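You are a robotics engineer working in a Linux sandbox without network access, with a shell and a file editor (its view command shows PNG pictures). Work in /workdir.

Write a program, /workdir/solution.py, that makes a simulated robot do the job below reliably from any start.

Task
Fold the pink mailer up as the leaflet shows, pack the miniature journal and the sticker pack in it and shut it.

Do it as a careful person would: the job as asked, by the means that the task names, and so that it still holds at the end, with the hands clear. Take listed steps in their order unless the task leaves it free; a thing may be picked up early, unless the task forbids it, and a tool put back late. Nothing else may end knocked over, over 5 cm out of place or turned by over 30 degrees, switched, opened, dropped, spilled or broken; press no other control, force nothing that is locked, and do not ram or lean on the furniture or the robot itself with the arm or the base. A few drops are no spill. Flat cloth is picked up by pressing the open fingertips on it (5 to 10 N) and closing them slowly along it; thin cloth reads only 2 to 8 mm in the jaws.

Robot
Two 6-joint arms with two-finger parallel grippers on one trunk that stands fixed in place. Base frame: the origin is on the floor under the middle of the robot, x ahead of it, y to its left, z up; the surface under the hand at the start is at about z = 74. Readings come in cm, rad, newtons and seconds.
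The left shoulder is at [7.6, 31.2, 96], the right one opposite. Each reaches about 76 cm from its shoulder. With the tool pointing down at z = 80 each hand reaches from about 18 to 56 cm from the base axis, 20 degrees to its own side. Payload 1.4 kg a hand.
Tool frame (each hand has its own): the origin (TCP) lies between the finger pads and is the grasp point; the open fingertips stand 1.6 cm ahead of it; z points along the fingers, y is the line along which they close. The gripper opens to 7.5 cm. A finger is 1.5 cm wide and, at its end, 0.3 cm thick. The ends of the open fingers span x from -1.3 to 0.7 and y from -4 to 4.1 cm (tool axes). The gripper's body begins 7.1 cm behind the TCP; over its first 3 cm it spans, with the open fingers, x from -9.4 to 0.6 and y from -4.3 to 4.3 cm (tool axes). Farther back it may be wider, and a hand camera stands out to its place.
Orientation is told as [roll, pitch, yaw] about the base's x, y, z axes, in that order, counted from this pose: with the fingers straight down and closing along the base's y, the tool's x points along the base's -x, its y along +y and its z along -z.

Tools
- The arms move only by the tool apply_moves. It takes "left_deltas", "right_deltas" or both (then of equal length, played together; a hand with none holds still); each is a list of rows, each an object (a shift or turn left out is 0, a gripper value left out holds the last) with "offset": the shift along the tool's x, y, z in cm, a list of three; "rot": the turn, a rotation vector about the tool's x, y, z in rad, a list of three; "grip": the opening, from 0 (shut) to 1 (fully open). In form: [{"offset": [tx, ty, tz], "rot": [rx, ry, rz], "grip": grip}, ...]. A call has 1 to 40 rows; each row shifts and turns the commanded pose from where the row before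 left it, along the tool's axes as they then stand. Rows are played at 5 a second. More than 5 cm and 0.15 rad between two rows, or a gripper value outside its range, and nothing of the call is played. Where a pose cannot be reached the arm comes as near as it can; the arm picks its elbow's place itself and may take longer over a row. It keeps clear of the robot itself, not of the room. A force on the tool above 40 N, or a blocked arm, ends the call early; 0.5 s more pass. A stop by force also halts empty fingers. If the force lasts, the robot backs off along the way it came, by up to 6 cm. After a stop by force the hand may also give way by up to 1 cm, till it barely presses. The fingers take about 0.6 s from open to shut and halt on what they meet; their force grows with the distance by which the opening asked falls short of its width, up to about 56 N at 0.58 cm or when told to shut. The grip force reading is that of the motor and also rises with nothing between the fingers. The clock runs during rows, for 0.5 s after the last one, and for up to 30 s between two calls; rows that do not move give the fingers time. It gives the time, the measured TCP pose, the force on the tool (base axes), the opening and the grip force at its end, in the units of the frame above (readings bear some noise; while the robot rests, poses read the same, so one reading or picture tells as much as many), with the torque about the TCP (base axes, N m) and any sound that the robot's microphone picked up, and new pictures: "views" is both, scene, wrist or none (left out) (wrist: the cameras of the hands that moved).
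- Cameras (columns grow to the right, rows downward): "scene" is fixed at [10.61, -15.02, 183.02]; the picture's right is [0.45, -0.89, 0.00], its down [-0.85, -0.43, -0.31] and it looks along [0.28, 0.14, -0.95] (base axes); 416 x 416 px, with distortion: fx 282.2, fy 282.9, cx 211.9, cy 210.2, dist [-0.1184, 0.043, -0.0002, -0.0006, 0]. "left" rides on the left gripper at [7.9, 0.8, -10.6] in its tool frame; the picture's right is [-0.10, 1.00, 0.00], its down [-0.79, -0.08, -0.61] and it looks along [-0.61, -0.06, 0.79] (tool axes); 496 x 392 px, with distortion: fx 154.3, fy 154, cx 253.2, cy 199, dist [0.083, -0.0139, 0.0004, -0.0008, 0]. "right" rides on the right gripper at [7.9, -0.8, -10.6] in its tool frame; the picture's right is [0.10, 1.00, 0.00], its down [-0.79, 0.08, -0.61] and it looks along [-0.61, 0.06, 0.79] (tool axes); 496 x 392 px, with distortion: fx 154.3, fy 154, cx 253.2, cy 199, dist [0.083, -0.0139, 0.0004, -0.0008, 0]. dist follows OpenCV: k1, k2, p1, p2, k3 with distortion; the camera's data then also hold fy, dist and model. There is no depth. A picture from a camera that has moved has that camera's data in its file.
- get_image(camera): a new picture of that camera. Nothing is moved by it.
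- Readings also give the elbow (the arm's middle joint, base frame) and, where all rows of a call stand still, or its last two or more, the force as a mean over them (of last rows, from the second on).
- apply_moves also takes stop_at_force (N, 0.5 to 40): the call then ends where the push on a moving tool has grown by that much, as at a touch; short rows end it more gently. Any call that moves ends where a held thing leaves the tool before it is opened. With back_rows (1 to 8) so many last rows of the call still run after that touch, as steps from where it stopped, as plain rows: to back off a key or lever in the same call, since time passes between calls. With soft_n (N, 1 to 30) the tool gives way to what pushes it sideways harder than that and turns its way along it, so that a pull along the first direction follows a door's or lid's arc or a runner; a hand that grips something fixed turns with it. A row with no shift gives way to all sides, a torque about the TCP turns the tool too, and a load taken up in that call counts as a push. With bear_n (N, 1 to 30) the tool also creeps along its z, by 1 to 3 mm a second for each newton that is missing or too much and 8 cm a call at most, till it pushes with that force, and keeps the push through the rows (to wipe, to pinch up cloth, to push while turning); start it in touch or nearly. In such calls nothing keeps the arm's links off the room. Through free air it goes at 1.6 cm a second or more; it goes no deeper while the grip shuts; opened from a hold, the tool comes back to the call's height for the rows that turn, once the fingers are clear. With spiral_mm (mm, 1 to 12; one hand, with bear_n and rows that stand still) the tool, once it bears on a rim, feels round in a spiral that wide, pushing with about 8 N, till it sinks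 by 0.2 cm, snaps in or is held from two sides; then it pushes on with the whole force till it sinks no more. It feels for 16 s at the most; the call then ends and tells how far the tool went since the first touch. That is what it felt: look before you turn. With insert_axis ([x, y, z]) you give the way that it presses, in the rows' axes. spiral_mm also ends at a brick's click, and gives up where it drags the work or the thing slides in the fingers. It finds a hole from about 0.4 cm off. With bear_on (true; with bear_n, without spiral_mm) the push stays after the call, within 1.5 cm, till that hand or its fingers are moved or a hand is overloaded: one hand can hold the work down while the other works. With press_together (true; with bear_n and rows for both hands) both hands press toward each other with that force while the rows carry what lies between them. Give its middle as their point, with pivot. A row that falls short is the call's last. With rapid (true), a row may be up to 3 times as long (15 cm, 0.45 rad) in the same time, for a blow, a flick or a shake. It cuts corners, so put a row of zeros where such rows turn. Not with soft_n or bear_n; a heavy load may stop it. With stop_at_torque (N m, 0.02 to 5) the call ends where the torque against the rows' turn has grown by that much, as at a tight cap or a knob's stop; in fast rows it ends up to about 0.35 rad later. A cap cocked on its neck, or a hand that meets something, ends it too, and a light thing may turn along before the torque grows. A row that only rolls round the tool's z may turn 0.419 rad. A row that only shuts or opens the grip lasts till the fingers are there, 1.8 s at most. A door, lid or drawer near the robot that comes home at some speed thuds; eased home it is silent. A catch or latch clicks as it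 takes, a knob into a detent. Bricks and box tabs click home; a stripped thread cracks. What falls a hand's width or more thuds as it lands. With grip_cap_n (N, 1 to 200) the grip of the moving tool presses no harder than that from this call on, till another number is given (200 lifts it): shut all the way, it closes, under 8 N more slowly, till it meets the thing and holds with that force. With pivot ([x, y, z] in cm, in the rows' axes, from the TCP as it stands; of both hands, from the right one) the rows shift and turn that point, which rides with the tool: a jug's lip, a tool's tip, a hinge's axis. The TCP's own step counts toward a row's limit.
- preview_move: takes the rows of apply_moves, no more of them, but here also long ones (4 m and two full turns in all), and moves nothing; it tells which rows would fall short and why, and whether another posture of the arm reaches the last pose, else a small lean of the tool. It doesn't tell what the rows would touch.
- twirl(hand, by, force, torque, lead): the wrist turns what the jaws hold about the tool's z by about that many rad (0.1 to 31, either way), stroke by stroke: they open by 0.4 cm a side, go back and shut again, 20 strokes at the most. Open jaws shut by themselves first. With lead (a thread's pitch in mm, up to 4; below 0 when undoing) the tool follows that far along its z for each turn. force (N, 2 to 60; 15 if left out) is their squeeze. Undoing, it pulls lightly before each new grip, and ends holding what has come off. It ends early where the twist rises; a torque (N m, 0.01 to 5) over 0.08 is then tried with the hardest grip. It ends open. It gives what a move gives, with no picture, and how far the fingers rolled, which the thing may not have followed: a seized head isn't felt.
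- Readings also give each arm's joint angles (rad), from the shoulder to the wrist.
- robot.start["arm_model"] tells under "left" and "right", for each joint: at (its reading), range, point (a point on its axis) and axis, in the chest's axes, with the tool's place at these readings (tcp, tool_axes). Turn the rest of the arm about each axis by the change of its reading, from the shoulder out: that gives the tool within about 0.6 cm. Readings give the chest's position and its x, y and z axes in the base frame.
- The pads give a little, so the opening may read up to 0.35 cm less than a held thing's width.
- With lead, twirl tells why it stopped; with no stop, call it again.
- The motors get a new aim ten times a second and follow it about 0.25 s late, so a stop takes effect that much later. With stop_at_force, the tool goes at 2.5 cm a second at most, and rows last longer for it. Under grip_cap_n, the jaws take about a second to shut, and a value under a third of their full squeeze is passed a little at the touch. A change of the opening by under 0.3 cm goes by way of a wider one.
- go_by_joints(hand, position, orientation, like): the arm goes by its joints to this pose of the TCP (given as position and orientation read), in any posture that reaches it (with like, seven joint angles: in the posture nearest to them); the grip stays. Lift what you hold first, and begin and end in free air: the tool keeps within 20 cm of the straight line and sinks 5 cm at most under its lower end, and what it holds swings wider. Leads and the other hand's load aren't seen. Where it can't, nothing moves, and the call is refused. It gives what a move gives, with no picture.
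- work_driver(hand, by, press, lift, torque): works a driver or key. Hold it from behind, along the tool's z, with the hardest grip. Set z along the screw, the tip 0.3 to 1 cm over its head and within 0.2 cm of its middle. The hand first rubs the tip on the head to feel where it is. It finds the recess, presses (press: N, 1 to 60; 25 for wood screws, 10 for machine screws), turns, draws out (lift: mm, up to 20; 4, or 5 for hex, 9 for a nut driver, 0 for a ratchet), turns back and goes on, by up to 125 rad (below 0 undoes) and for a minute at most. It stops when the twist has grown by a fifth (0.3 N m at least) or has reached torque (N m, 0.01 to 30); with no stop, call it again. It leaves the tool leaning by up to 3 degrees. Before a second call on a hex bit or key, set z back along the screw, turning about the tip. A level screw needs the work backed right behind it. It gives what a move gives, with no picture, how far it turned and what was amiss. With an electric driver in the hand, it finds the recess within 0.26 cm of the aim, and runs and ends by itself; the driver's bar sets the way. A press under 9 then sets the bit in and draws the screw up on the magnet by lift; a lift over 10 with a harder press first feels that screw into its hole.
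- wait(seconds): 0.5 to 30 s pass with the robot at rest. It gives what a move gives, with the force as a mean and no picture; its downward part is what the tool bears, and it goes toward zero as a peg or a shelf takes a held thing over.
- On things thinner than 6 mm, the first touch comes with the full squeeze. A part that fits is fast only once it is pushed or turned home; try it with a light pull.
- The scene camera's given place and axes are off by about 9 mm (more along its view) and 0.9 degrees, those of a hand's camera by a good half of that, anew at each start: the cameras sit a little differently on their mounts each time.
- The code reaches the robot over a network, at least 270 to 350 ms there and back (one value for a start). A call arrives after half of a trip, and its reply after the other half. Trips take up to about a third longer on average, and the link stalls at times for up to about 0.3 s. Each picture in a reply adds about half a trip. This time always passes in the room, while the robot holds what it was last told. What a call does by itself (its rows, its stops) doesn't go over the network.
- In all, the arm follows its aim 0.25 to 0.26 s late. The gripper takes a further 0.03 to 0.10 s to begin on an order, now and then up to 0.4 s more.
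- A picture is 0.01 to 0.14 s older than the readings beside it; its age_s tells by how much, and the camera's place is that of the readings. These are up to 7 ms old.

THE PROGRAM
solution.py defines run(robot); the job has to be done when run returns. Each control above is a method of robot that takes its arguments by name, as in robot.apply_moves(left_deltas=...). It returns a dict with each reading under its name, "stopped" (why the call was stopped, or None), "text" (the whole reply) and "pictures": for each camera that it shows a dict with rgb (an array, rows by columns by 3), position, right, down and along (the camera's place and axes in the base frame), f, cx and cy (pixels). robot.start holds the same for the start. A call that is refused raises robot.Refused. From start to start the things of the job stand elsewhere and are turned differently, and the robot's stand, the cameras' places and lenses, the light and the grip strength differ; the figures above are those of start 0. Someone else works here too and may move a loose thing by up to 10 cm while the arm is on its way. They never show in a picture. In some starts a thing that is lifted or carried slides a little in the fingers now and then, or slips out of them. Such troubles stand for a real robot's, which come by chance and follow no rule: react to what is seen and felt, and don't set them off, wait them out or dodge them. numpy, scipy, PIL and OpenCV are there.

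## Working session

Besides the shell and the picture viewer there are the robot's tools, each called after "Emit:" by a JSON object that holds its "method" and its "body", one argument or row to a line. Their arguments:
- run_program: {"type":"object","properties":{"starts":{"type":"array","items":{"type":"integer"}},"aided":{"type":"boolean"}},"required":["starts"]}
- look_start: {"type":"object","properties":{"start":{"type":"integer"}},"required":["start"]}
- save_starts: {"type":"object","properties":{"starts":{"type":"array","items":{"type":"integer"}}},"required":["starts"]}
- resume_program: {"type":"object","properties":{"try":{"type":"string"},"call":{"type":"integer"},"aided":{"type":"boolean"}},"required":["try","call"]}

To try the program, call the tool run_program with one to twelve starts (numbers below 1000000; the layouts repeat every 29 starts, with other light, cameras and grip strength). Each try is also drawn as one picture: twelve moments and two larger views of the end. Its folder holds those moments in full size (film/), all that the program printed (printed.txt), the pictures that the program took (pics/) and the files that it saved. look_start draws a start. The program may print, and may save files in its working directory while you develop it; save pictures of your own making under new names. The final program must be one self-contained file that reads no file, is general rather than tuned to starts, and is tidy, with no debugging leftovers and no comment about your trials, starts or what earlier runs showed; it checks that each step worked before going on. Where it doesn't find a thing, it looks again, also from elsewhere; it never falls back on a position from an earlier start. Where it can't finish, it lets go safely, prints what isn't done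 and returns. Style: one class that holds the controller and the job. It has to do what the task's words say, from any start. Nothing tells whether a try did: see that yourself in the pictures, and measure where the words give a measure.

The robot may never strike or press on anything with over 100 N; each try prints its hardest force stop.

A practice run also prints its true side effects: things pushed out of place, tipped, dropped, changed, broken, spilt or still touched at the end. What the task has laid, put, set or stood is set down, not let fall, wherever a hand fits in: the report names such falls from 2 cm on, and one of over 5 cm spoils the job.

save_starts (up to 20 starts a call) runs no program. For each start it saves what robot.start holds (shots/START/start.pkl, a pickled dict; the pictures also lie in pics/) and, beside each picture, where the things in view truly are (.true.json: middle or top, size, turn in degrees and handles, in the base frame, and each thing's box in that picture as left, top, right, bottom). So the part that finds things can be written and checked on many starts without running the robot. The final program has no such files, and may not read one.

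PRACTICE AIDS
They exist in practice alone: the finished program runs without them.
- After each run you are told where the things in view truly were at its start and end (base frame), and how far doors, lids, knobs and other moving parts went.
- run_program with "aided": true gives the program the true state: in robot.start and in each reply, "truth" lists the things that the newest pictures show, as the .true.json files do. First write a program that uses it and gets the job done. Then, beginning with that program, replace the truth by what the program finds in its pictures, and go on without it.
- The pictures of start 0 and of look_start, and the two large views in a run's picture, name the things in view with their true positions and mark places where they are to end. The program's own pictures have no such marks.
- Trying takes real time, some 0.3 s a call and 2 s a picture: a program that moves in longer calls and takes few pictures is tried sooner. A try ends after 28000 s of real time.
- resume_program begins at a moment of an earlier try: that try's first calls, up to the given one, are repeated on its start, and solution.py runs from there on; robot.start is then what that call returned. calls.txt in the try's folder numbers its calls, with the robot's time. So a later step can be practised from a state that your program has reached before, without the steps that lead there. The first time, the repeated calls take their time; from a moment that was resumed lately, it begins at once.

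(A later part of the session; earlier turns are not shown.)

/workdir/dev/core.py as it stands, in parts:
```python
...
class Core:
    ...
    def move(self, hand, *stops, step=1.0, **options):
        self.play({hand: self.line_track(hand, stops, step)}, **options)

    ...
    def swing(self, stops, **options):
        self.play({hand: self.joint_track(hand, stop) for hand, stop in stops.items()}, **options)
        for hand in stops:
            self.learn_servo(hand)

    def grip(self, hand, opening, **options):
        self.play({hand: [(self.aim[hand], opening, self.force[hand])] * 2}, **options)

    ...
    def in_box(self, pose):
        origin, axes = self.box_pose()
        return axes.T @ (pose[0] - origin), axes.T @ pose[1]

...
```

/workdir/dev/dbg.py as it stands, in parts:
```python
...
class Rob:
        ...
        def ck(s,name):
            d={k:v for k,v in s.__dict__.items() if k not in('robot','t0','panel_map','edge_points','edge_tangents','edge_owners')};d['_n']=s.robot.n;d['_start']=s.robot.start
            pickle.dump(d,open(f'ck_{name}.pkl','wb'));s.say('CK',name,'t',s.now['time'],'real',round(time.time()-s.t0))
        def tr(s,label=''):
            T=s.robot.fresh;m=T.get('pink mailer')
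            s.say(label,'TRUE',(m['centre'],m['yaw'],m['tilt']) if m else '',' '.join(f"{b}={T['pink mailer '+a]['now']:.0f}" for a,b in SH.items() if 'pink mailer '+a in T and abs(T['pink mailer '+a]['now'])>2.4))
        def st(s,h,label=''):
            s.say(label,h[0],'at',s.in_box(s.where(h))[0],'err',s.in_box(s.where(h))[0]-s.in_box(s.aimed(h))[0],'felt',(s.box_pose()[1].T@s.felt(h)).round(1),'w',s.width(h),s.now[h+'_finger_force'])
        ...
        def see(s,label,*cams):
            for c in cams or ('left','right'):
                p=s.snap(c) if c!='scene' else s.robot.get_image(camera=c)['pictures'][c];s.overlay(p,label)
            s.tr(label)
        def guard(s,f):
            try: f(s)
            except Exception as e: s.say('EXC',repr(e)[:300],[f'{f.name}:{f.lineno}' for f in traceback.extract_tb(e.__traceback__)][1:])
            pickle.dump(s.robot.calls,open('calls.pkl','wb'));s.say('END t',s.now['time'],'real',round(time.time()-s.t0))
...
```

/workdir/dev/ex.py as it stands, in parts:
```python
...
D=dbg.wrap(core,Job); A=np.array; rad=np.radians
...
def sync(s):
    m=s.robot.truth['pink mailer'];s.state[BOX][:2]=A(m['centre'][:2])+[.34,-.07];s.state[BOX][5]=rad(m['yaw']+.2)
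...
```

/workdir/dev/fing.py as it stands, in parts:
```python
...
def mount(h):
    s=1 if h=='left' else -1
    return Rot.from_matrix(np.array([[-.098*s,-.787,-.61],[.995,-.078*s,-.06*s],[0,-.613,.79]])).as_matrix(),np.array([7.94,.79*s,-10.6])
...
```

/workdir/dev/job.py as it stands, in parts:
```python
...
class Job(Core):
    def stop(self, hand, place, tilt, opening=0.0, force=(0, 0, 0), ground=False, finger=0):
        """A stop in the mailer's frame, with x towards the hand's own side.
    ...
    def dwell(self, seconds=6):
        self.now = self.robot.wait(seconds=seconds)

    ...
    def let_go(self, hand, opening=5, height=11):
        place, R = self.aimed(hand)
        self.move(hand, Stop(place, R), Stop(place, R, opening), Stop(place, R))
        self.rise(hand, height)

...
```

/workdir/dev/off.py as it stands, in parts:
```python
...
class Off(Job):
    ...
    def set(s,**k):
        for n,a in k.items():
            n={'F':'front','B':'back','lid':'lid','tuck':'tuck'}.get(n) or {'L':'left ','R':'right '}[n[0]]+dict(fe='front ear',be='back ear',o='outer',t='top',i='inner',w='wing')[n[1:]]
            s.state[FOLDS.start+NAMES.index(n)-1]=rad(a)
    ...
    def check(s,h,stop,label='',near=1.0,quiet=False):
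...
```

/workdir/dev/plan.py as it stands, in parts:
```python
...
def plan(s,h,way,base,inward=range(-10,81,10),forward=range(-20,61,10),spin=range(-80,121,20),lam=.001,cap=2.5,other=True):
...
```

View /workdir/runs/058_start1/film.png

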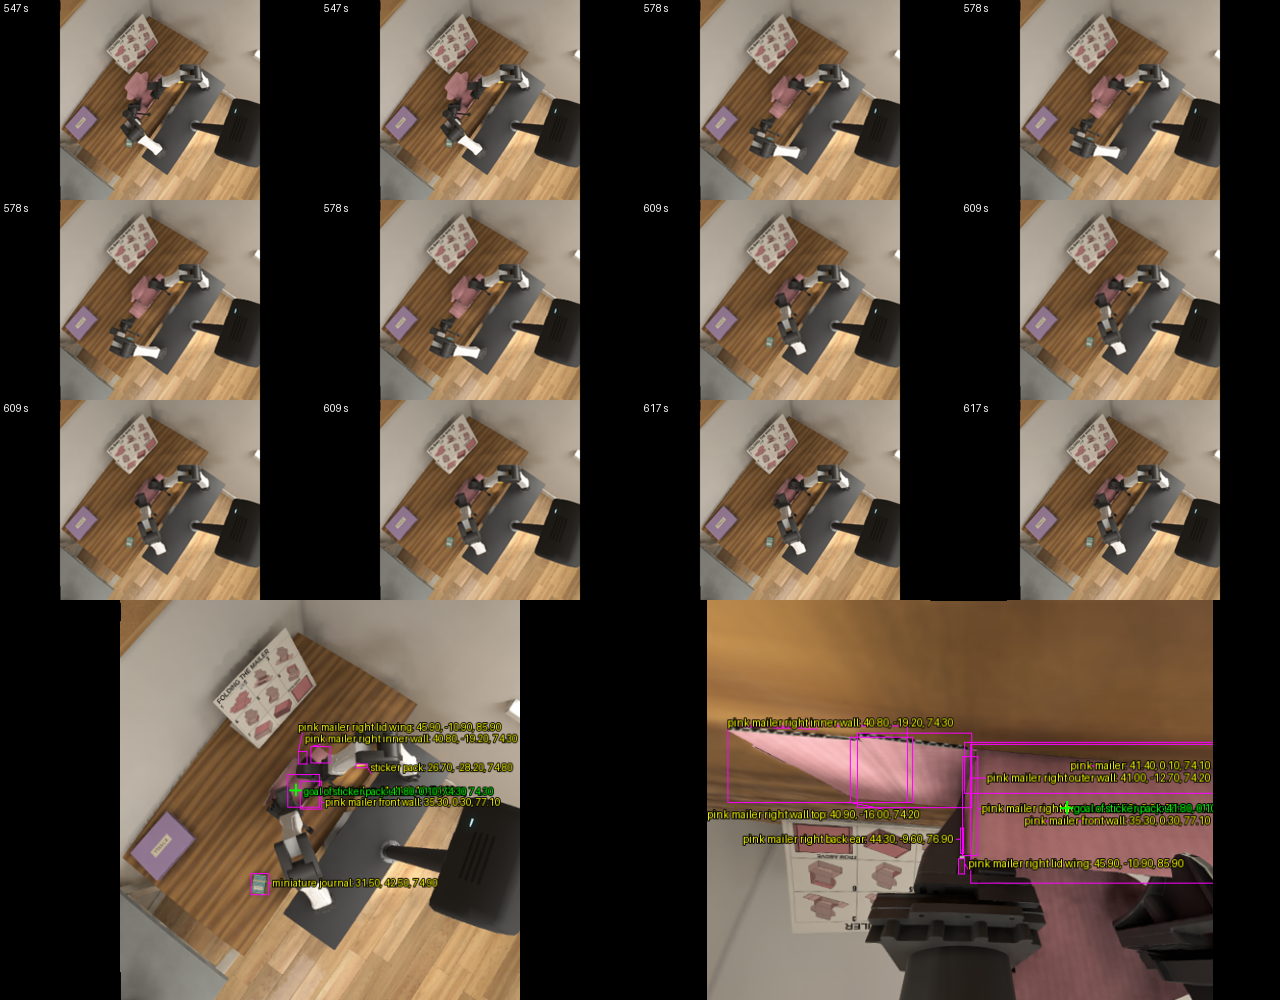

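```bash
cd /workdir; sed -n 300,335p dev/core.py; python3 - <<'E'
import pickle
C=pickle.load(open('runs/058_start1/calls.pkl','rb'))
print(C[-1][2].keys())
for t in C[-1][2].get('truth') or []: print(t)
ks=set()
for c in C: ks|=set(c[2].keys())
print(ks)
E
```

```text
            stop = stop._replace(opening=last.opening) if stop.opening is None else stop
            shift, twist = stop.place - last.place, turn_of(last.axes.T @ stop.axes)
            count = int(max(1, np.ceil(np.linalg.norm(shift) / step), np.ceil(np.linalg.norm(twist) / 0.075)))
            for u in np.arange(1, count + 1) / count:
                q = self.inverse(hand, (last.place + shift * u, last.axes @ turn(twist * u)), q)
                if q is None:
                    raise Trouble(f"the {hand} hand cannot reach {np.round(stop.place, 1)}")
                track.append((q, last.opening + (stop.opening - last.opening) * u, last.force + (stop.force - last.force) * u))
            last = stop
        return track

    def joint_track(self, hand, stop):
        goal = self.inverse(hand, stop)
        if goal is None:
            goal = self.inverse(hand, stop, [0.5, 0.6, 1.6, 0.6, 1.57, 0])
        if goal is None:
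            raise Trouble(f"the {hand} hand cannot reach {np.round(stop.place, 1)}")
        start, opening = self.aim[hand], self.opening[hand] if stop.opening is None else stop.opening
        rates = [self.forward(hand, start + (goal - start) * u)[2] @ (goal - start) for u in np.linspace(0, 1, 5)]
        need = max(max(np.linalg.norm(rate[:3]) / 3.0, np.linalg.norm(rate[3:]) / 0.1) for rate in rates)
        shares = np.cumsum([0.4] + [1] * int(np.ceil(need)) + [0.5, 0.2, 0.05])
        return [(start + (goal - start) * share, opening, np.zeros(3)) for share in shares / shares[-1]]

    def move(self, hand, *stops, step=1.0, **options):
        self.play({hand: self.line_track(hand, stops, step)}, **options)

    def move_both(self, stops, step=1.0, **options):
        self.play({hand: self.line_track(hand, own, step) for hand, own in stops.items()}, **options)

    def swing(self, stops, **options):
        self.play({hand: self.joint_track(hand, stop) for hand, stop in stops.items()}, **options)
        for hand in stops:
            self.learn_servo(hand)

    def grip(self, hand, opening, **options):
        self.play({hand: [(self.aim[hand], opening, self.force[hand])] * 2}, **options)
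dict_keys(['stopped', 'time', 'left_position', 'left_orientation', 'left_contact_force', 'left_mean force', 'left_torque', 'left_width', 'left_finger_force', 'left_joint angles', 'left_elbow', 'right_position', 'right_orientation', 'right_contact_force', 'right_mean force', 'right_torque', 'right_width', 'right_finger_force', 'right_joint angles', 'right_elbow', "left joints allow a turn about the tool's z of", 'chest position', 'chest axes', 'truth'])
{'name': 'pink mailer', 'centre': [41.4, 0.1, 74.1], 'size': [19.6, 11.8, 0.3], 'yaw': -92.0, 'tilt': 0, 'foot_top_z': [74.0, 74.3]}
{'name': 'miniature journal', 'centre': [31.5, 42.5, 74.9], 'size': [5.4, 7.8, 1.8], 'yaw': 28.0, 'tilt': 0, 'foot_top_z': [74.0, 75.8]}
{'name': 'pink mailer inside', 'top': [41.8, 0.1, 74.3], 'size': [15.2, 9.1], 'yaw': -92.0}
{'name': 'sticker pack', 'centre': [26.7, -28.2, 74.8], 'size': [5.0, 7.0, 1.6], 'yaw': 44.0, 'tilt': 0, 'foot_top_z': [74.0, 75.6]}
{'name': 'pink mailer left front ear', 'centre': [38.2, 9.7, 77.2], 'handles': [[40.3, 9.6, 77.0]], 'moves': 'turns', 'axis': [0.08, 0.0, -1.0], 'pivot': [35.6, 9.8, 77.2], 'now': 89.5, 'shut_open': [90.0, 0.0]}
{'name': 'pink mailer left outer wall', 'centre': [41.7, 9.9, 77.1], 'moves': 'turns', 'axis': [1.0, -0.03, 0.0], 'pivot': [41.7, 9.9, 74.1], 'now': 89.7, 'shut_open': [90.0, 0.0]}
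{'name': 'pink mailer left inner wall', 'centre': [41.7, 8.7, 77.5], 'handles': [[41.7, 8.3, 75.4]], 'moves': 'turns', 'axis': [1.0, -0.03, 0.0], 'pivot': [41.7, 9.3, 80.3], 'now': 100.4, 'shut_open': [90.0, 0.0]}
{'name': 'pink mailer right front ear', 'centre': [37.6, -9.3, 77.2], 'handles': [[39.7, -9.4, 77.0]], 'moves': 'turns', 'axis': [-0.08, 0.0, 1.0], 'pivot': [34.9, -9.2, 77.2], 'now': 89.1, 'shut_open': [90.0, 0.0]}
{'name': 'pink mailer right outer wall', 'centre': [41.0, -12.7, 74.2], 'moves': 'turns', 'axis': [-1.0, 0.03, 0.0], 'pivot': [41.1, -9.8, 74.1], 'now': 0.3, 'shut_open': [90.0, 0.0]}
{'name': 'pink mailer right back ear', 'centre': [44.3, -9.6, 76.9], 'handles': [[42.2, -9.5, 76.5]], 'moves': 'turns', 'axis': [0.03, 0.0, -1.0], 'pivot': [46.9, -9.6, 77.2], 'now': 89.2, 'shut_open': [90.0, 0.0]}
{'name': 'pink mailer left wall top', 'centre': [41.7, 9.6, 80.2], 'moves': 'turns', 'axis': [1.0, -0.03, 0.0], 'pivot': [41.7, 9.9, 80.0], 'now': 68.1, 'shut_open': [90.0, 0.0]}
{'name': 'pink mailer left back ear', 'centre': [44.9, 9.5, 76.9], 'handles': [[42.9, 9.5, 76.5]], 'moves': 'turns', 'axis': [-0.03, 0.0, 1.0], 'pivot': [47.6, 9.4, 77.2], 'now': 89.5, 'shut_open': [90.0, 0.0]}
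{'name': 'pink mailer right inner wall', 'centre': [40.8, -19.2, 74.3], 'handles': [[40.7, -21.4, 74.3]], 'moves': 'turns', 'axis': [-1.0, 0.03, 0.0], 'pivot': [40.9, -16.3, 74.2], 'now': -0.0, 'shut_open': [90.0, 0.0]}
{'name': 'pink mailer front wall', 'centre': [35.3, 0.3, 77.1], 'moves': 'turns', 'axis': [0.03, 1.0, 0.0], 'pivot': [35.5, 0.3, 74.1], 'now': 85.2, 'shut_open': [90.0, 0.0]}
{'name': 'pink mailer right lid wing', 'centre': [45.9, -10.9, 85.9], 'handles': [[45.5, -12.9, 87.1]], 'moves': 'turns', 'axis': [0.1, 0.0, -1.0], 'pivot': [46.3, -8.8, 85.6], 'now': 7.8, 'shut_open': [90.0, 0.0]}
{'name': 'pink mailer back wall', 'centre': [47.2, -0.1, 77.1], 'moves': 'turns', 'axis': [-0.03, -1.0, 0.0], 'pivot': [47.3, -0.1, 74.1], 'now': 91.4, 'shut_open': [90.0, 0.0]}
{'time', 'stopped in row 2 (left hand)', 'right_mean force', 'right_elbow', 'right_finger_force', 'left_width', 'chest axes', 'left_finger_force', 'left_joint angles', 'right_position', 'left_mean force', "left joints allow a turn about the tool's z of", 'stopped', 'left_orientation', 'truth', 'left_contact_force', 'left_elbow', 'left_position', "right joints allow a turn about the tool's z of", 'right_torque', 'left_torque', 'right_width', 'right_contact_force', 'chest position', 'right_joint angles', 'right_orientation'}
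```

```bash
cd /workdir; cat > /tmp/p.py <<'E'
import sys;sys.path.insert(0,'/workdir/dev')
from plan import *
s=Off(41,0,-90)
base=dict(F=88,B=90,lid=5,Lfe=90,Lbe=90,Rfe=80,Rbe=80,Lo=90,Lt=70,Li=110,Lw=5,Rw=8)
s.set(**base)
s.check('left',s.stop('left',[9.48,-2,1.4],(0,0,0,40),.9),'L')
way=[(f'y{y}',(lambda g,y=y:s.stop('right',[-9.2,y,6.45],g,0)),[{}],['left top','left inner','left outer','left back ear','left front ear']) for y in (2,3,4)]
plan(s,'right',way,base,lam=0,inward=range(20,81,10),forward=range(-10,71,10),spin=range(-120,121,15),cap=5)
E
python3 /tmp/p.py
```

```text
L l [-9.5 -2.   1.4] | floor:tip 0.7, front:fing -0.4, left front ear:fing 0.4, left outer:tip 0.1, left top:fing 0.1, left inner:fing 0.2
y2 [ 70  60 -15] -1.5 lid:body (best -1.5)
y3 [  50   70 -105] -1.3 other (best -1.3)
y4 [ 40 -10  15] -0.9 lid:fing (best -0.9)
```

```bash
cd /workdir; cat > solution.py <<'E'
import sys; sys.path.insert(0,'/workdir/dev')
from ex import *
def exp(s):
    h='left';o='right'
    def at(y,z,sw,w,f=0): return s.stop(h,[9.48,y,z],(-2,0,0,sw),w,-f*Z)
    s.move(h,at(-1.5,2,28,1.6),at(3.8,2.4,52,1.6),step=.6,grip_cap_n=200);s.st(h);s.tr();s.see('a','left','right');s.ck('lean')
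    for z in (2,1.6,1.2,.8,.4):
        s.move(h,at(3.8,z,52,1.6),step=.2);s.st(h,z);s.tr()
    for f in (8,16):
        s.move(h,at(3.8,.4,52,1.6,f),step=.2);s.st(h,f);s.tr()
    s.see('b','left','right')
    for w in (1.2,.8,0): s.grip(h,w);s.st(h,w);s.tr()
    s.grip(h,5);s.st(h);s.tr()
def run(robot): D(robot,'/workdir/runs/058_start1/ck_tent.pkl').guard(exp)
E
```

```text
(no output)
```

Emit:
{"method": "resume_program", "body": {
  "try": "058_start1",
  "call": 232,
  "aided": true
}}

```text
start 1: the program ran to its end; ended at 626 s after 16 calls; force stops 0; side effects: mailer is still touched; mailer right front ear is still touched; mailer right back ear is still touched; mailer right side is still touched; mailer left side is still touched; mailer left roll is still touched; picture: runs/059_start1/film.png
truly, at the start (base frame, cm): pink mailer middle [37.6, -0.7, 74.1], turned -84.0 degrees; miniature journal middle [31.5, 42.5, 74.9], turned 28.0 degrees; pink mailer inside top [38.0, -0.7, 74.3], turned -84.0 degrees; sticker pack middle [26.7, -28.2, 74.8], turned 44.0 degrees; pink mailer right front ear middle [30.2, -13.7, 74.1], turned to -0.0 degrees (shut 90.0, open 0.0); pink mailer left inner wall middle [35.6, 18.5, 74.1], turned to 0.0 degrees (shut 90.0, open 0.0); pink mailer left wall top middle [35.9, 15.3, 74.1], turned to 0.0 degrees (shut 90.0, open 0.0); pink mailer left outer wall middle [36.2, 12.0, 74.1], turned to -0.0 degrees (shut 90.0, open 0.0); pink mailer right outer wall middle [38.9, -13.4, 74.1], turned to -0.0 degrees (shut 90.0, open 0.0); pink mailer right wall top middle [39.2, -16.7, 74.1], turned to 0.0 degrees (shut 90.0, open 0.0); pink mailer right inner wall middle [39.6, -19.9, 74.1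], turned to 0.0 degrees (shut 90.0, open 0.0); pink mailer left front ear middle [27.6, 10.4, 74.1], turned to -0.0 degrees (shut 90.0, open 0.0); pink mailer left back ear middle [45.0, 12.2, 74.1], turned to 0.0 degrees (shut 90.0, open 0.0); pink mailer front wall middle [28.8, -1.6, 74.1], turned to 0.0 degrees (shut 90.0, open 0.0); pink mailer right back ear middle [47.5, -11.8, 74.1], turned to 0.0 degrees (shut 90.0, open 0.0); pink mailer left lid wing middle [54.0, 11.9, 74.1], turned to 0.0 degrees (shut 90.0, open 0.0)
truly, at the end (base frame, cm): pink mailer middle [41.7, 0.0, 74.1], turned -93.0 degrees; miniature journal middle [31.5, 42.5, 74.9], turned 28.0 degrees; sticker pack middle [26.7, -28.2, 74.8], turned 44.0 degrees; pink mailer left inner wall middle [42.2, 9.1, 77.4], turned to 107.9 degrees (shut 90.0, open 0.0); pink mailer right front ear middle [37.7, -9.3, 77.2], turned to 89.1 degrees (shut 90.0, open 0.0); pink mailer left outer wall middle [42.3, 9.9, 77.1], turned to 89.7 degrees (shut 90.0, open 0.0); pink mailer right outer wall middle [41.0, -12.7, 74.2], turned to 0.2 degrees (shut 90.0, open 0.0); pink mailer right back ear middle [44.4, -9.6, 76.9], turned to 89.4 degrees (shut 90.0, open 0.0); pink mailer left wall top middle [42.3, 9.6, 80.2], turned to 70.0 degrees (shut 90.0, open 0.0); pink mailer left front ear middle [38.7, 9.7, 77.2], turned to 89.5 degrees (shut 90.0, open 0.0); pink mailer right wall top middle [40.9, -16.0, 74.2], turned to 1.0 degrees (shut 90.0, open 0.0); pink mailer back wall middle [47.6, -0.3, 77.1], turned to 91.3 degrees (shut 90.0, open 0.0); pink mailer left lid wing middle [47.3, 10.6, 85.9], turned to 5.5 degrees (shut 90.0, open 0.0); pink mailer right inner wall middle [40.7, -19.2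, 74.2], turned to -0.0 degrees (shut 90.0, open 0.0); pink mailer front wall middle [35.6, 0.4, 77.1], turned to 85.2 degrees (shut 90.0, open 0.0); pink mailer right lid wing middle [46.1, -11.1, 85.9], turned to 7.8 degrees (shut 90.0, open 0.0)
truly, parts that move: pink mailer right front ear turns from 90 (shut) to 0 (open) degrees: -0 at the start, -0 to 90 on the way, 89.1 at the end; pink mailer left inner wall turns from 90 (shut) to 0 (open) degrees: 0 at the start, 0 to 111 on the way, 107.9 at the end; pink mailer left wall top turns from 90 (shut) to 0 (open) degrees: 0 at the start, 0 to 78.9 on the way, 70 at the end; pink mailer left outer wall turns from 90 (shut) to 0 (open) degrees: -0 at the start, -0 to 90.4 on the way, 89.7 at the end; pink mailer right outer wall turns from 90 (shut) to 0 (open) degrees: -0 at the start, -0 to 0.5 on the way, 0.2 at the end; pink mailer right wall top turns from 90 (shut) to 0 (open) degrees: 0 at the start, 0 to 1 on the way, 1 at the end; pink mailer right inner wall turns from 90 (shut) to 0 (open) degrees: 0 at the start, 0 to 0 on the way, -0 at the end; pink mailer left front ear turns from 90 (shut) to 0 (open) degrees: -0 at the start, -0 to 90 on the way, 89.5 at the end
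```

```bash
cd /workdir; dev/L; dev/V 2 0.7 '*'
```

```text
/workdir/runs/059_start1
[233]  l at [-9.57  2.57  1.63] err [-0.09 -1.23 -0.77] felt [ 0.3  4.8 -2.5] w 1.6 0.4
[233]  TRUE ([41.5, 0.1, 74.1], -92.0, 0) F=85 B=91 Lfe=90 Lbe=90 Lo=90 Lt=70 Li=104 Lw=5 Rfe=89 Rbe=89
[235] a TRUE ([41.5, 0.1, 74.1], -92.0, 0) B=91 Lfe=90 Lbe=90 Lo=90 Lt=70 Li=104 Lw=5 Rfe=89 Rbe=89
[235] CK lean t 609.2 real 8
[236] 2 l at [-9.63  3.09  1.83] err [-0.15 -0.7  -0.17] felt [ 0.8  5.  -4.1] w 1.61 1.6
[236]  TRUE ([41.5, 0.1, 74.1], -92.0, 0) B=91 Lfe=90 Lbe=90 Lo=90 Lt=70 Li=104 Lw=5 Rfe=89 Rbe=89
[237] 1.6 l at [-9.62  3.23  1.82] err [-0.14 -0.57  0.22] felt [ 1.3  7.  -6.7] w 1.62 1.9
[237]  TRUE ([41.5, 0.1, 74.1], -93.0, 0) B=91 Lfe=90 Lbe=90 Lo=90 Lt=70 Li=104 Lw=5 Rfe=89 Rbe=89
[238] 1.2 l at [-9.74  3.4   1.83] err [-0.26 -0.4   0.63] felt [ 1.9  8.5 -9. ] w 1.64 3.4
[238]  TRUE ([41.6, 0.1, 74.1], -93.0, 0) B=91 Lfe=90 Lbe=90 Lo=90 Lt=70 Li=104 Lw=5 Rfe=89 Rbe=89
[239] 0.8 l at [-9.71  3.52  1.89] err [-0.23 -0.28  1.09] felt [  2.3  10.6 -11.7] w 1.64 3.8
[239]  TRUE ([41.6, 0.1, 74.1], -93.0, 0) B=91 Lfe=90 Lbe=90 Lo=90 Lt=70 Li=104 Lw=5 Rfe=89 Rbe=89
[240] 0.4 l at [-9.75  3.7   1.89] err [-0.27 -0.1   1.49] felt [  2.7  11.7 -13.6] w 1.65 4.0
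[240]  TRUE ([41.7, 0.1, 74.1], -93.0, 0) B=91 Lfe=90 Lbe=90 Lo=90 Lt=70 Li=104 Lw=5 Rfe=89 Rbe=89
[241] 8 l at [-9.64  3.72  1.8 ] err [-0.16 -0.08  1.4 ] felt [  2.5  11.3 -21.3] w 1.64 3.2
[241]  TRUE ([41.7, 0.1, 74.1], -93.0, 0) B=91 Lfe=90 Lbe=90 Lo=90 Lt=71 Li=104 Lw=5 Rfe=89 Rbe=89
[242] 16 l at [-9.85  3.33  1.13] err [-0.36 -0.47  0.73] felt [  2.3  10.3 -27.4] w 1.64 3.3
[242]  TRUE ([41.7, 0.1, 74.1], -93.0, 0) B=91 Lfe=90 Lbe=90 Lo=90 Lt=71 Li=104 Lw=5 Rfe=89 Rbe=89
[244] b TRUE ([41.7, 0.1, 74.1], -93.0, 0) B=91 Lfe=90 Lbe=90 Lo=90 Lt=71 Li=104 Lw=5 Rfe=89 Rbe=89
[245] 1.2 l at [-9.79  3.37  1.18] err [-0.31 -0.43  0.78] felt [  2.2   9.8 -26.7] w 1.43 21.3
[245]  TRUE ([41.7, 0.1, 74.1], -93.0, 0) B=91 Lfe=90 Lbe=90 Lo=90 Lt=70 Li=106 Lw=5 Rfe=89 Rbe=89
[246] 0.8 l at [-9.78  3.29  1.16] err [-0.29 -0.51  0.76] felt [  1.9   9.1 -25.8] w 0.94 21.7
[246]  TRUE ([41.7, 0.0, 74.1], -93.0, 0) B=91 Lfe=90 Lbe=90 Lo=90 Lt=69 Li=111 Lw=6 Rfe=89 Rbe=89
[247] 0 l at [-9.72  3.28  1.14] err [-0.24 -0.52  0.74] felt [  1.8   9.  -25.6] w 0.91 57.0
[247]  TRUE ([41.7, 0.0, 74.1], -93.0, 0) B=91 Lfe=90 Lbe=90 Lo=90 Lt=69 Li=111 Lw=6 Rfe=89 Rbe=89
[248]  l at [-8.21  3.23  1.02] err [ 1.27 -0.57  0.62] felt [  0.2  11.1 -27.5] w 4.94 0.1
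[248]  TRUE ([41.7, 0.0, 74.1], -93.0, 0) B=91 Lfe=90 Lbe=90 Lo=90 Lt=70 Li=108 Lw=6 Rfe=89 Rbe=89
[248] END t 626.2 real 31
```

View /workdir/view/a.png

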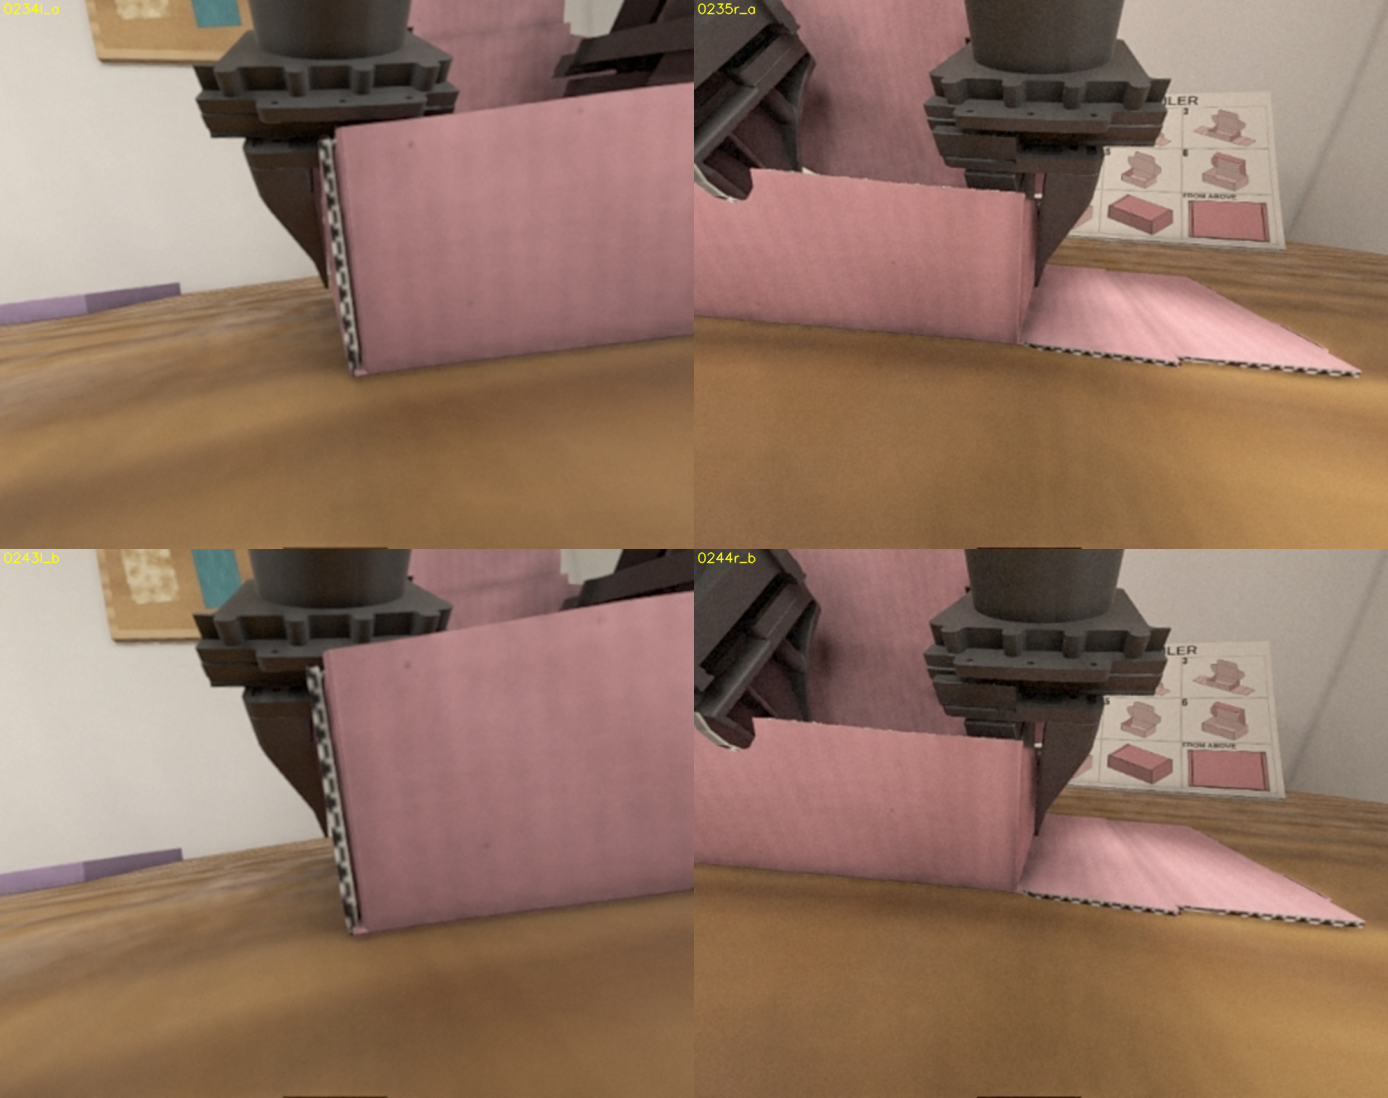

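```bash
cd /workdir; cat > dev/T <<'E'
#!/usr/bin/env python3
"T side run...: tab position"
import pickle,sys,numpy as np
sd=sys.argv[1]
for r in sys.argv[2:]:
  for i,(n,k,o) in enumerate(pickle.load(open(f'/workdir/runs/{r}/calls.pkl','rb'))):
    T={t['name'][12:]:t for t in o.get('truth') or []}
    try: a=[T[f'{sd} {n}']['now'] for n in('outer wall','wall top','inner wall')]
    except KeyError: continue
    c=np.radians(np.cumsum(a));L=np.array([5.9,.68,6.05])
    if c[2]>3: print(r[:3],i,a,'tab x %.3f z %.3f'%(9.82+L@np.cos(c),L@np.sin(c)),[T[n]['now'] if n in T else None for n in('front wall','back wall',sd+' front ear',sd+' back ear')],o.get(sd+'_width'),T[sd+' inner wall']['pivot'],T[sd+' inner wall']['centre'],T[sd+' inner wall']['handles'])
E
chmod +x dev/T; dev/T left 058_start1 059_start1; cat runs/059_start1/calls.txt | tail -5 | cut -c1-300; ls start0 start0/pics view
```

```text
058 17 [87.8, 78.3, 22.3] tab x 3.401 z 5.175 [85.0, None, 89.2, 89.5] 5.84 [41.6, 9.4, 80.2] [41.5, 6.5, 79.8] [[41.5, 4.4, 79.5]]
058 18 [88.0, 78.9, 48.6] tab x 4.438 z 2.537 [85.0, 91.4, 89.2, 89.5] 4.64 [41.7, 9.4, 80.2] [41.6, 7.0, 78.5] [[41.5, 5.3, 77.3]]
058 19 [88.4, 77.1, 82.6] tab x 7.070 z 0.455 [85.0, None, 89.3, 89.5] 2.46 [41.7, 9.3, 80.2] [41.6, 8.3, 77.5] [[41.6, 7.5, 75.6]]
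058 20 [89.2, 69.6, 100.3] tab x 8.124 z 0.204 [85.0, None, 89.4, 89.5] 1.72 [41.7, 9.3, 80.3] [41.7, 8.8, 77.4] [[41.7, 8.4, 75.4]]
058 21 [89.6, 69.7, 106.3] tab x 8.761 z 0.108 [85.1, 91.4, 89.5, 89.5] 2.73 [41.7, 9.3, 80.3] [41.7, 9.1, 77.4] [[41.7, 8.9, 75.3]]
058 22 [89.9, 69.3, 109.2] tab x 9.026 z 0.094 [85.1, 91.4, 89.6, 89.6] 1.05 [41.7, 9.3, 80.3] [41.7, 9.2, 77.4] [[41.7, 9.1, 75.3]]
058 23 [90.0, 69.4, 110.6] tab x 9.183 z 0.089 [85.1, 91.4, 89.6, 89.6] 0.88 [41.7, 9.3, 80.3] [41.7, 9.3, 77.4] [[41.7, 9.3, 75.3]]
058 24 [90.0, 69.5, 110.6] tab x 9.194 z 0.088 [85.2, 91.4, 89.6, 89.6] 0.88 [41.7, 9.3, 80.3] [41.7, 9.3, 77.4] [[41.7, 9.3, 75.3]]
058 25 [89.7, 68.1, 100.4] tab x 7.984 z 0.235 [85.2, 91.4, 89.5, 89.5] 4.97 [41.7, 9.3, 80.3] [41.7, 8.7, 77.5] [[41.7, 8.3, 75.4]]
059 0 [89.6, 70.4, 104.4] tab x 8.632 z 0.111 [85.1, 91.4, 89.5, 89.5] 1.6 [41.9, 9.3, 80.3] [41.9, 9.0, 77.4] [[41.9, 8.8, 75.3]]
059 1 [89.4, 70.0, 104.4] tab x 8.592 z 0.124 [85.1, 91.4, 89.4, 89.5] None [41.9, 9.3, 80.3] [41.9, 9.0, 77.4] [[41.9, 8.8, 75.3]]
059 2 [89.6, 70.0, 104.5] tab x 8.602 z 0.119 [None, 91.4, 89.5, 89.5] None [41.9, 9.3, 80.3] [41.9, 9.0, 77.4] [[41.9, 8.8, 75.3]]
059 3 [89.6, 70.5, 104.2] tab x 8.621 z 0.111 [None, 91.4, 89.5, 89.5] 1.61 [41.9, 9.3, 80.3] [41.9, 9.0, 77.4] [[41.9, 8.8, 75.3]]
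059 4 [89.6, 70.5, 104.2] tab x 8.621 z 0.111 [None, 91.4, 89.5, 89.5] 1.62 [41.9, 9.3, 80.3] [41.9, 9.0, 77.4] [[41.9, 8.8, 75.3]]
059 5 [89.6, 70.5, 104.2] tab x 8.621 z 0.111 [None, 91.4, 89.5, 89.5] 1.64 [42.0, 9.3, 80.3] [42.0, 9.0, 77.4] [[42.0, 8.8, 75.3]]
059 6 [89.7, 70.5, 104.2] tab x 8.621 z 0.109 [None, 91.4, 89.5, 89.5] 1.64 [42.0, 9.3, 80.3] [42.0, 9.0, 77.4] [[42.0, 8.8, 75.3]]
059 7 [89.7, 70.5, 104.2] tab x 8.621 z 0.109 [None, 91.4, 89.5, 89.5] 1.65 [42.1, 9.3, 80.3] [42.1, 9.0, 77.4] [[42.1, 8.8, 75.3]]
059 8 [89.7, 70.6, 104.1] tab x 8.620 z 0.108 [None, 91.4, 89.5, 89.5] 1.64 [42.2, 9.3, 80.3] [42.2, 9.0, 77.4] [[42.2, 8.8, 75.3]]
059 9 [89.7, 70.7, 104.0] tab x 8.620 z 0.107 [None, 91.4, 89.5, 89.5] 1.64 [42.2, 9.3, 80.3] [42.2, 9.0, 77.4] [[42.2, 8.8, 75.3]]
059 10 [89.7, 70.7, 104.0] tab x 8.620 z 0.107 [None, 91.4, 89.5, 89.5] None [42.2, 9.3, 80.3] [42.2, 9.0, 77.4] [[42.2, 8.8, 75.3]]
059 11 [89.6, 70.7, 103.9] tab x 8.610 z 0.110 [None, 91.4, 89.5, 89.5] None [42.2, 9.3, 80.3] [42.2, 9.0, 77.4] [[42.2, 8.8, 75.3]]
059 12 [90.0, 69.6, 105.7] tab x 8.687 z 0.107 [None, 91.4, 89.6, 89.6] 1.43 [42.2, 9.2, 80.3] [42.2, 9.0, 77.4] [[42.2, 8.8, 75.3]]
059 13 [90.4, 69.0, 111.0] tab x 9.185 z 0.089 [None, 91.3, 90.0, 90.0] 0.94 [42.2, 9.2, 80.3] [42.2, 9.2, 77.4] [[42.2, 9.2, 75.3]]
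059 14 [90.4, 69.4, 110.6] tab x 9.183 z 0.085 [None, 91.3, 90.0, 89.9] 0.91 [42.2, 9.2, 80.3] [42.2, 9.2, 77.4] [[42.2, 9.2, 75.3]]
059 15 [89.7, 70.0, 107.9] tab x 8.960 z 0.091 [None, 91.3, 89.5, 89.5] 4.94 [42.2, 9.3, 80.3] [42.2, 9.1, 77.4] [[42.2, 9.0, 75.3]]
244 620.4 s get_image
245 621.8 s apply_moves
246 623.3 s apply_moves
247 624.7 s apply_moves
248 626.2 s apply_moves
start0:
pics

start0/pics:
000_left.json
000_left.png
000_right.json
000_right.png
000_scene.json
000_scene.png

view:
a.png
```

```bash
cd /workdir; cat > solution.py <<'E'
import sys; sys.path.insert(0,'/workdir/dev')
from ex import *
def exp(s):
    h='left';o='right'
    def at(y,z,sw,w,f=0): return s.stop(h,[9.48,y,z],(-2,0,0,sw),w,-f*Z)
    s.grip(h,1.6);sync(s)
    s.move(h,at(2.5,1.7,52,1.6,15),step=.2);s.st(h);s.tr()
    s.grip(h,0,grip_cap_n=7);s.st(h);s.tr()
    s.let_go(o);s.tr();s.ck('free')
    def fr(y,z,w): return s.stop(o,[5,y,z],(25,0,90),w)
    s.swing({o:fr(-6.8,11,4)});s.move(o,fr(-6.8,2.6,4),step=2);s.move(o,fr(-6.3,2.6,1.4),fr(-5.9,2.6,0),step=.2);s.grip(o,0);s.st(o);s.tr()
    s.grip(h,1.6);s.tr();s.grip(h,0);s.tr();s.dwell(2);s.tr()
    s.let_go(o);s.tr();s.ck('free2')
    s.swing({o:s.stop(o,[6,0,9],(50,0,90),7.5)});s.see('a',o)
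    s.move(o,s.stop(o,[2,0,7],(45,0,90),7.5));s.see('b',o)
def run(robot): D(robot,'/workdir/runs/059_start1/ck_lean.pkl').guard(exp)
E
cat > /tmp/p.py <<'E'
import sys;sys.path.insert(0,'/workdir/dev')
from plan import *
s=Off(41,0,-90)
base=dict(F=88,B=90,lid=5,Lfe=90,Lbe=90,Rfe=80,Rbe=80,Lo=90,Lt=70,Li=110,Lw=5,Rw=8)
s.set(**base)
s.check('left',s.stop('left',[9.48,2.5,1.7],(0,0,0,52),.9),'L')
for p,t in (([6,0,9],(50,0,90)),([2,0,7],(45,0,90)),([2,0,5],(20,0,-70)),([4,0,5],(20,0,-60)),([4,0,3],(10,0,-60)),([5,-1,3],(10,10,-70))):
  st=s.stop('right',p,t,7.5);s.check('right',st,str(t),near=2);print(s.in_box((st.place+st.axes@s.mount['right'][0],st.axes@s.mount['right'][1]))[0],s.in_box((st.place,st.axes@s.mount['right'][1]))[1][:,2])
E
python3 /tmp/p.py
```

```text
L l [-9.5  2.5  1.7] | floor:tip 0.8, left front ear:fing 0.4, left back ear:tip 0.4, left outer:fing 0.1, left top:body 0.1, left inner:body 0.1, TABLE:cam 1.0
(50, 0, 90) r [ 6. -0.  9.] | lid:fing -1.1, tuck:fing -1.1, right wing:fing -1.1
[20.37  0.83 10.88] [-1.   -0.06 -0.04]
(45, 0, 90) r [ 2. -0.  7.] | front:tip 2.0, back:tip 1.8, lid:fing -1.1, tuck:fing -1.1, right wing:body -0.1
[16.15  0.83 10.12] [-0.99 -0.06 -0.13]
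(20, 0, -70) r [ 2. -0.  5.] | front:tip 1.6, back:tip 0.9, lid:body -1.3, tuck:motor -1.1, right front ear:fing 0.8, right wing:body -1.7, OTHER:motor 2.1
[-0.44 -3.45 18.89] [ 0.25  0.26 -0.93]
(20, 0, -60) r [ 4. -0.  5.] | front:tip 1.7, back:tip 1.0, lid:body -1.2, tuck:body 0.7, right front ear:fing 0.5, right back ear:fing 2.0, right wing:body -1.7
[ 2.22 -4.62 18.65] [ 0.2   0.36 -0.91]
(10, 0, -60) r [ 4. -0.  3.] | front:fing 1.3, back:fing -0.1, lid:body -1.7, tuck:motor -1.9, right front ear:fing -0.0, right back ear:fing 1.4, right wing:body -1.7, OTHER:motor 1.3
[-0.12 -4.62 16.13] [ 0.35  0.36 -0.86]
(10, 10, -70) r [ 5. -1.  3.] | floor:tip 1.7, front:fing -0.2, back:fing 1.5, lid:fing 0.3, tuck:motor -1.4, right front ear:fing -0.6, right back ear:fing 1.3, right wing:fing -1.1, OTHER:motor 1.4
[ 0.18 -6.7  15.45] [ 0.41  0.41 -0.82]
```

```bash
cd /workdir; python3 - <<'E'
s=open('solution.py').read()
s=s.replace("[6,0,9],(50,0,90),7.5","[5,-1,9],(25,30,10),0").replace("[2,0,7],(45,0,90),7.5","[3,1,5],(25,25,10),0")
open('solution.py','w').write(s)
E
```

```text
(no output)
```

Emit:
{"method": "resume_program", "body": {
  "try": "059_start1",
  "call": 235,
  "aided": true
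}}

```text
start 1: the program ran to its end; ended at 648 s after 18 calls; force stops 0; side effects: mailer left side is still touched; mailer left inner is still touched; mailer lid is still touched; mailer left roll is still touched; picture: runs/060_start1/film.png
truly, at the start (base frame, cm): pink mailer middle [37.6, -0.7, 74.1], turned -84.0 degrees; miniature journal middle [31.5, 42.5, 74.9], turned 28.0 degrees; pink mailer inside top [38.0, -0.7, 74.3], turned -84.0 degrees; sticker pack middle [26.7, -28.2, 74.8], turned 44.0 degrees; pink mailer right front ear middle [30.2, -13.7, 74.1], turned to -0.0 degrees (shut 90.0, open 0.0); pink mailer left inner wall middle [35.6, 18.5, 74.1], turned to 0.0 degrees (shut 90.0, open 0.0); pink mailer left wall top middle [35.9, 15.3, 74.1], turned to 0.0 degrees (shut 90.0, open 0.0); pink mailer left outer wall middle [36.2, 12.0, 74.1], turned to -0.0 degrees (shut 90.0, open 0.0); pink mailer right outer wall middle [38.9, -13.4, 74.1], turned to -0.0 degrees (shut 90.0, open 0.0); pink mailer right wall top middle [39.2, -16.7, 74.1], turned to 0.0 degrees (shut 90.0, open 0.0); pink mailer right inner wall middle [39.6, -19.9, 74.1], turned to 0.0 degrees (shut 90.0, open 0.0); pink mailer left front ear middle [27.6, 10.4, 74.1], turned to -0.0 degrees (shut 90.0, open 0.0); pink mailer left back ear middle [45.0, 12.2, 74.1], turned to 0.0 degrees (shut 90.0, open 0.0); pink mailer front wall middle [28.8, -1.6, 74.1], turned to 0.0 degrees (shut 90.0, open 0.0); pink mailer right back ear middle [47.5, -11.8, 74.1], turned to 0.0 degrees (shut 90.0, open 0.0); pink mailer left lid wing middle [54.0, 11.9, 74.1], turned to 0.0 degrees (shut 90.0, open 0.0)
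truly, at the end (base frame, cm): pink mailer middle [41.5, 0.1, 74.1], turned -92.0 degrees; miniature journal middle [31.5, 42.5, 74.9], turned 28.0 degrees; pink mailer inside top [41.9, 0.1, 74.3], turned -92.0 degrees; sticker pack middle [26.7, -28.2, 74.8], turned 44.0 degrees; pink mailer left inner wall middle [41.8, 8.6, 77.3], turned to 82.6 degrees (shut 90.0, open 0.0); pink mailer left outer wall middle [41.9, 9.9, 77.1], turned to 89.4 degrees (shut 90.0, open 0.0); pink mailer left wall top middle [41.8, 9.6, 80.1], turned to 83.3 degrees (shut 90.0, open 0.0); pink mailer left front ear middle [38.3, 9.7, 77.2], turned to 89.5 degrees (shut 90.0, open 0.0); pink mailer back wall middle [47.7, -0.1, 77.1], turned to 83.7 degrees (shut 90.0, open 0.0); pink mailer front wall middle [35.4, 0.3, 77.1], turned to 85.6 degrees (shut 90.0, open 0.0); pink mailer right front ear middle [37.6, -9.6, 77.2], turned to 83.9 degrees (shut 90.0, open 0.0); pink mailer right back ear middle [44.8, -10.3, 77.2], turned to 73.6 degrees (shut 90.0, open 0.0); pink mailer lid middle [48.6, -0.2, 85.7], turned to 0.7 degrees (shut 90.0, open 0.0); pink mailer left lid wing middle [48.8, 10.7, 85.9], turned to 5.3 degrees (shut 90.0, open 0.0); pink mailer right outer wall middle [41.0, -12.7, 74.2], turned to 0.2 degrees (shut 90.0, open 0.0); pink mailer right lid wing middle [48.0, -11.0, 85.9], turned to 6.8 degrees (shut 90.0, open 0.0)
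truly, parts that move: pink mailer right front ear turns from 90 (shut) to 0 (open) degrees: -0 at the start, -0 to 89.2 on the way, 83.9 at the end; pink mailer left inner wall turns from 90 (shut) to 0 (open) degrees: 0 at the start, 0 to 106.3 on the way, 82.6 at the end; pink mailer left wall top turns from 90 (shut) to 0 (open) degrees: 0 at the start, 0 to 83.3 on the way, 83.3 at the end; pink mailer left outer wall turns from 90 (shut) to 0 (open) degrees: -0 at the start, -0 to 89.8 on the way, 89.4 at the end; pink mailer right outer wall turns from 90 (shut) to 0 (open) degrees: -0 at the start, -0 to 0.3 on the way, 0.2 at the end; pink mailer right wall top turns from 90 (shut) to 0 (open) degrees: 0 at the start, 0 to 1 on the way, 0.9 at the end; pink mailer right inner wall turns from 90 (shut) to 0 (open) degrees: 0 at the start, 0 to 0 on the way, -0 at the end; pink mailer left front ear turns from 90 (shut) to 0 (open) degrees: -0 at the start, -0 to 89.6 on the way, 89.5 at the end
```

```bash
cd /workdir; dev/L; dev/T left 060_start1 | cut -c1-110; dev/V 2 0.8 '*'
```

```text
/workdir/runs/060_start1
[237]  l at [-9.57  2.24  1.37] err [-0.09 -0.26 -0.33] felt [ -0.1  -0.4 -13.4] w 1.59 0.5
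[237]  TRUE ([41.5, 0.1, 74.1], -92.0, 0) F=85 B=91 Lfe=90 Lo=90 Lt=71 Li=104 Lw=5 Rfe=89 Rbe=89
[238]  l at [-9.56  2.25  1.38] err [-0.08 -0.25 -0.32] felt [ -0.2  -0.5 -13.4] w 1.39 4.2
[238]  TRUE ([41.5, 0.1, 74.1], -92.0, 0) F=85 B=91 Lfe=90 Lo=90 Lt=70 Li=105 Lw=5 Rfe=89 Rbe=89
[240]  TRUE ([41.6, 0.1, 74.1], -92.0, 0) F=85 B=91 lid=3 Lfe=90 Lo=90 Lt=70 Li=105 Lw=5 Rfe=84 Rbe=74 Rw=7
[240] CK free t 620.1 real 11
[244]  r at [ 4.96 -5.94  2.43] err [-0.04 -0.04 -0.17] felt [ 0.5 -0.2  1.3] w 0.21 56.8
[244]  TRUE ([41.5, 0.1, 74.1], -92.0, 0) F=90 B=91 lid=4 Lfe=90 Lo=90 Lt=70 Li=105 Lw=5 Rfe=84 Rbe=74
[245]  TRUE ([41.5, 0.1, 74.2], -92.0, 0) F=90 B=86 lid=4 Lfe=90 Lo=90 Lt=83 Li=83 Lw=5 Rfe=84 Rbe=74
[246]  TRUE ([41.5, 0.1, 74.1], -92.0, 0) F=90 B=86 lid=4 Lfe=90 Lo=90 Lt=83 Li=83 Lw=5 Rfe=84 Rbe=74
[247]  TRUE ([41.5, 0.1, 74.1], -92.0, 0) F=90 B=86 lid=4 Lfe=90 Lo=90 Lt=83 Li=83 Lw=5 Rfe=84 Rbe=74
[249]  TRUE ([41.5, 0.1, 74.1], -92.0, 0) F=86 B=86 lid=4 Lfe=90 Lo=90 Lt=83 Li=83 Lw=5 Rfe=84 Rbe=74 Rw=7
[249] CK free2 t 640.3 real 33
[251] a TRUE ([41.5, 0.1, 74.1], -92.0, 0) F=86 B=85 lid=4 Lfe=90 Lo=89 Lt=83 Li=83 Lw=5 Rfe=84 Rbe=74 Rw=7
[253] b TRUE ([41.5, 0.1, 74.1], -92.0, 0) F=86 B=84 Lfe=90 Lo=89 Lt=83 Li=83 Lw=5 Rfe=84 Rbe=74 Rw=7
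[253] END t 647.1 real 42
060 0 [89.6, 70.0, 104.5] tab x 8.602 z 0.119 [85.2, 91.4, 89.5, None] 1.6 [41.9, 9.3, 80.3] [41.9, 9.0, 77.4]
060 1 [89.5, 70.9, 103.5] tab x 8.588 z 0.112 [85.2, 91.4, 89.5, None] 1.59 [41.9, 9.3, 80.3] [41.9, 9.0, 77.4
060 2 [89.8, 70.2, 104.7] tab x 8.643 z 0.108 [85.2, 91.4, 89.5, None] 1.39 [41.9, 9.3, 80.3] [41.9, 9.0, 77.4
060 3 [89.7, 70.3, 104.7] tab x 8.653 z 0.108 [None, 91.4, 89.5, None] 1.39 [41.9, 9.3, 80.3] [41.9, 9.0, 77.4
060 4 [89.7, 70.3, 104.6] tab x 8.643 z 0.109 [85.1, 91.4, 89.5, None] 1.39 [41.9, 9.3, 80.3] [41.9, 9.1, 77.4
060 5 [89.7, 70.4, 104.7] tab x 8.663 z 0.106 [85.0, 91.4, 89.5, None] 1.39 [41.9, 9.3, 80.3] [41.9, 9.1, 77.4
060 6 [89.7, 70.4, 104.7] tab x 8.663 z 0.106 [85.0, 91.3, 89.5, None] 1.39 [41.9, 9.3, 80.3] [41.9, 9.1, 77.4
060 7 [89.7, 70.3, 104.7] tab x 8.653 z 0.108 [89.4, 91.3, 89.5, None] 1.38 [41.9, 9.3, 80.3] [41.9, 9.0, 77.4
060 8 [89.7, 70.3, 104.7] tab x 8.653 z 0.108 [89.5, 91.3, 89.5, None] 1.38 [41.9, 9.3, 80.3] [41.8, 9.0, 77.4
060 9 [89.8, 82.8, 82.8] tab x 7.641 z 0.133 [89.6, 86.4, 89.6, None] 2.15 [41.8, 9.3, 80.1] [41.8, 8.5, 77.3]
060 10 [89.7, 83.0, 82.6] tab x 7.641 z 0.134 [89.6, 86.2, 89.5, None] 2.16 [41.8, 9.3, 80.1] [41.8, 8.5, 77.3
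060 11 [89.6, 83.1, 82.6] tab x 7.651 z 0.134 [89.7, 85.9, 89.5, None] 2.16 [41.8, 9.3, 80.1] [41.8, 8.5, 77.3
060 12 [89.5, 83.1, 82.6] tab x 7.652 z 0.138 [86.4, 85.7, 89.5, None] 2.16 [41.8, 9.3, 80.1] [41.8, 8.5, 77.3
060 13 [89.5, 83.2, 82.6] tab x 7.662 z 0.134 [86.2, 85.6, 89.5, None] 2.16 [41.8, 9.3, 80.1] [41.8, 8.5, 77.3
060 14 [89.4, 83.2, 82.6] tab x 7.662 z 0.138 [85.8, 85.3, 89.5, None] 2.15 [41.8, 9.3, 80.1] [41.8, 8.5, 77.3
060 15 [89.4, 83.2, 82.6] tab x 7.662 z 0.138 [85.8, 85.2, 89.5, None] None [41.8, 9.3, 80.1] [41.8, 8.5, 77.3
060 16 [89.4, 83.3, 82.6] tab x 7.672 z 0.134 [85.7, 83.8, 89.5, None] 2.15 [41.8, 9.3, 80.1] [41.8, 8.6, 77.3
060 17 [89.4, 83.3, 82.6] tab x 7.672 z 0.134 [85.6, 83.7, 89.5, None] None [41.8, 9.3, 80.1] [41.8, 8.6, 77.3
```

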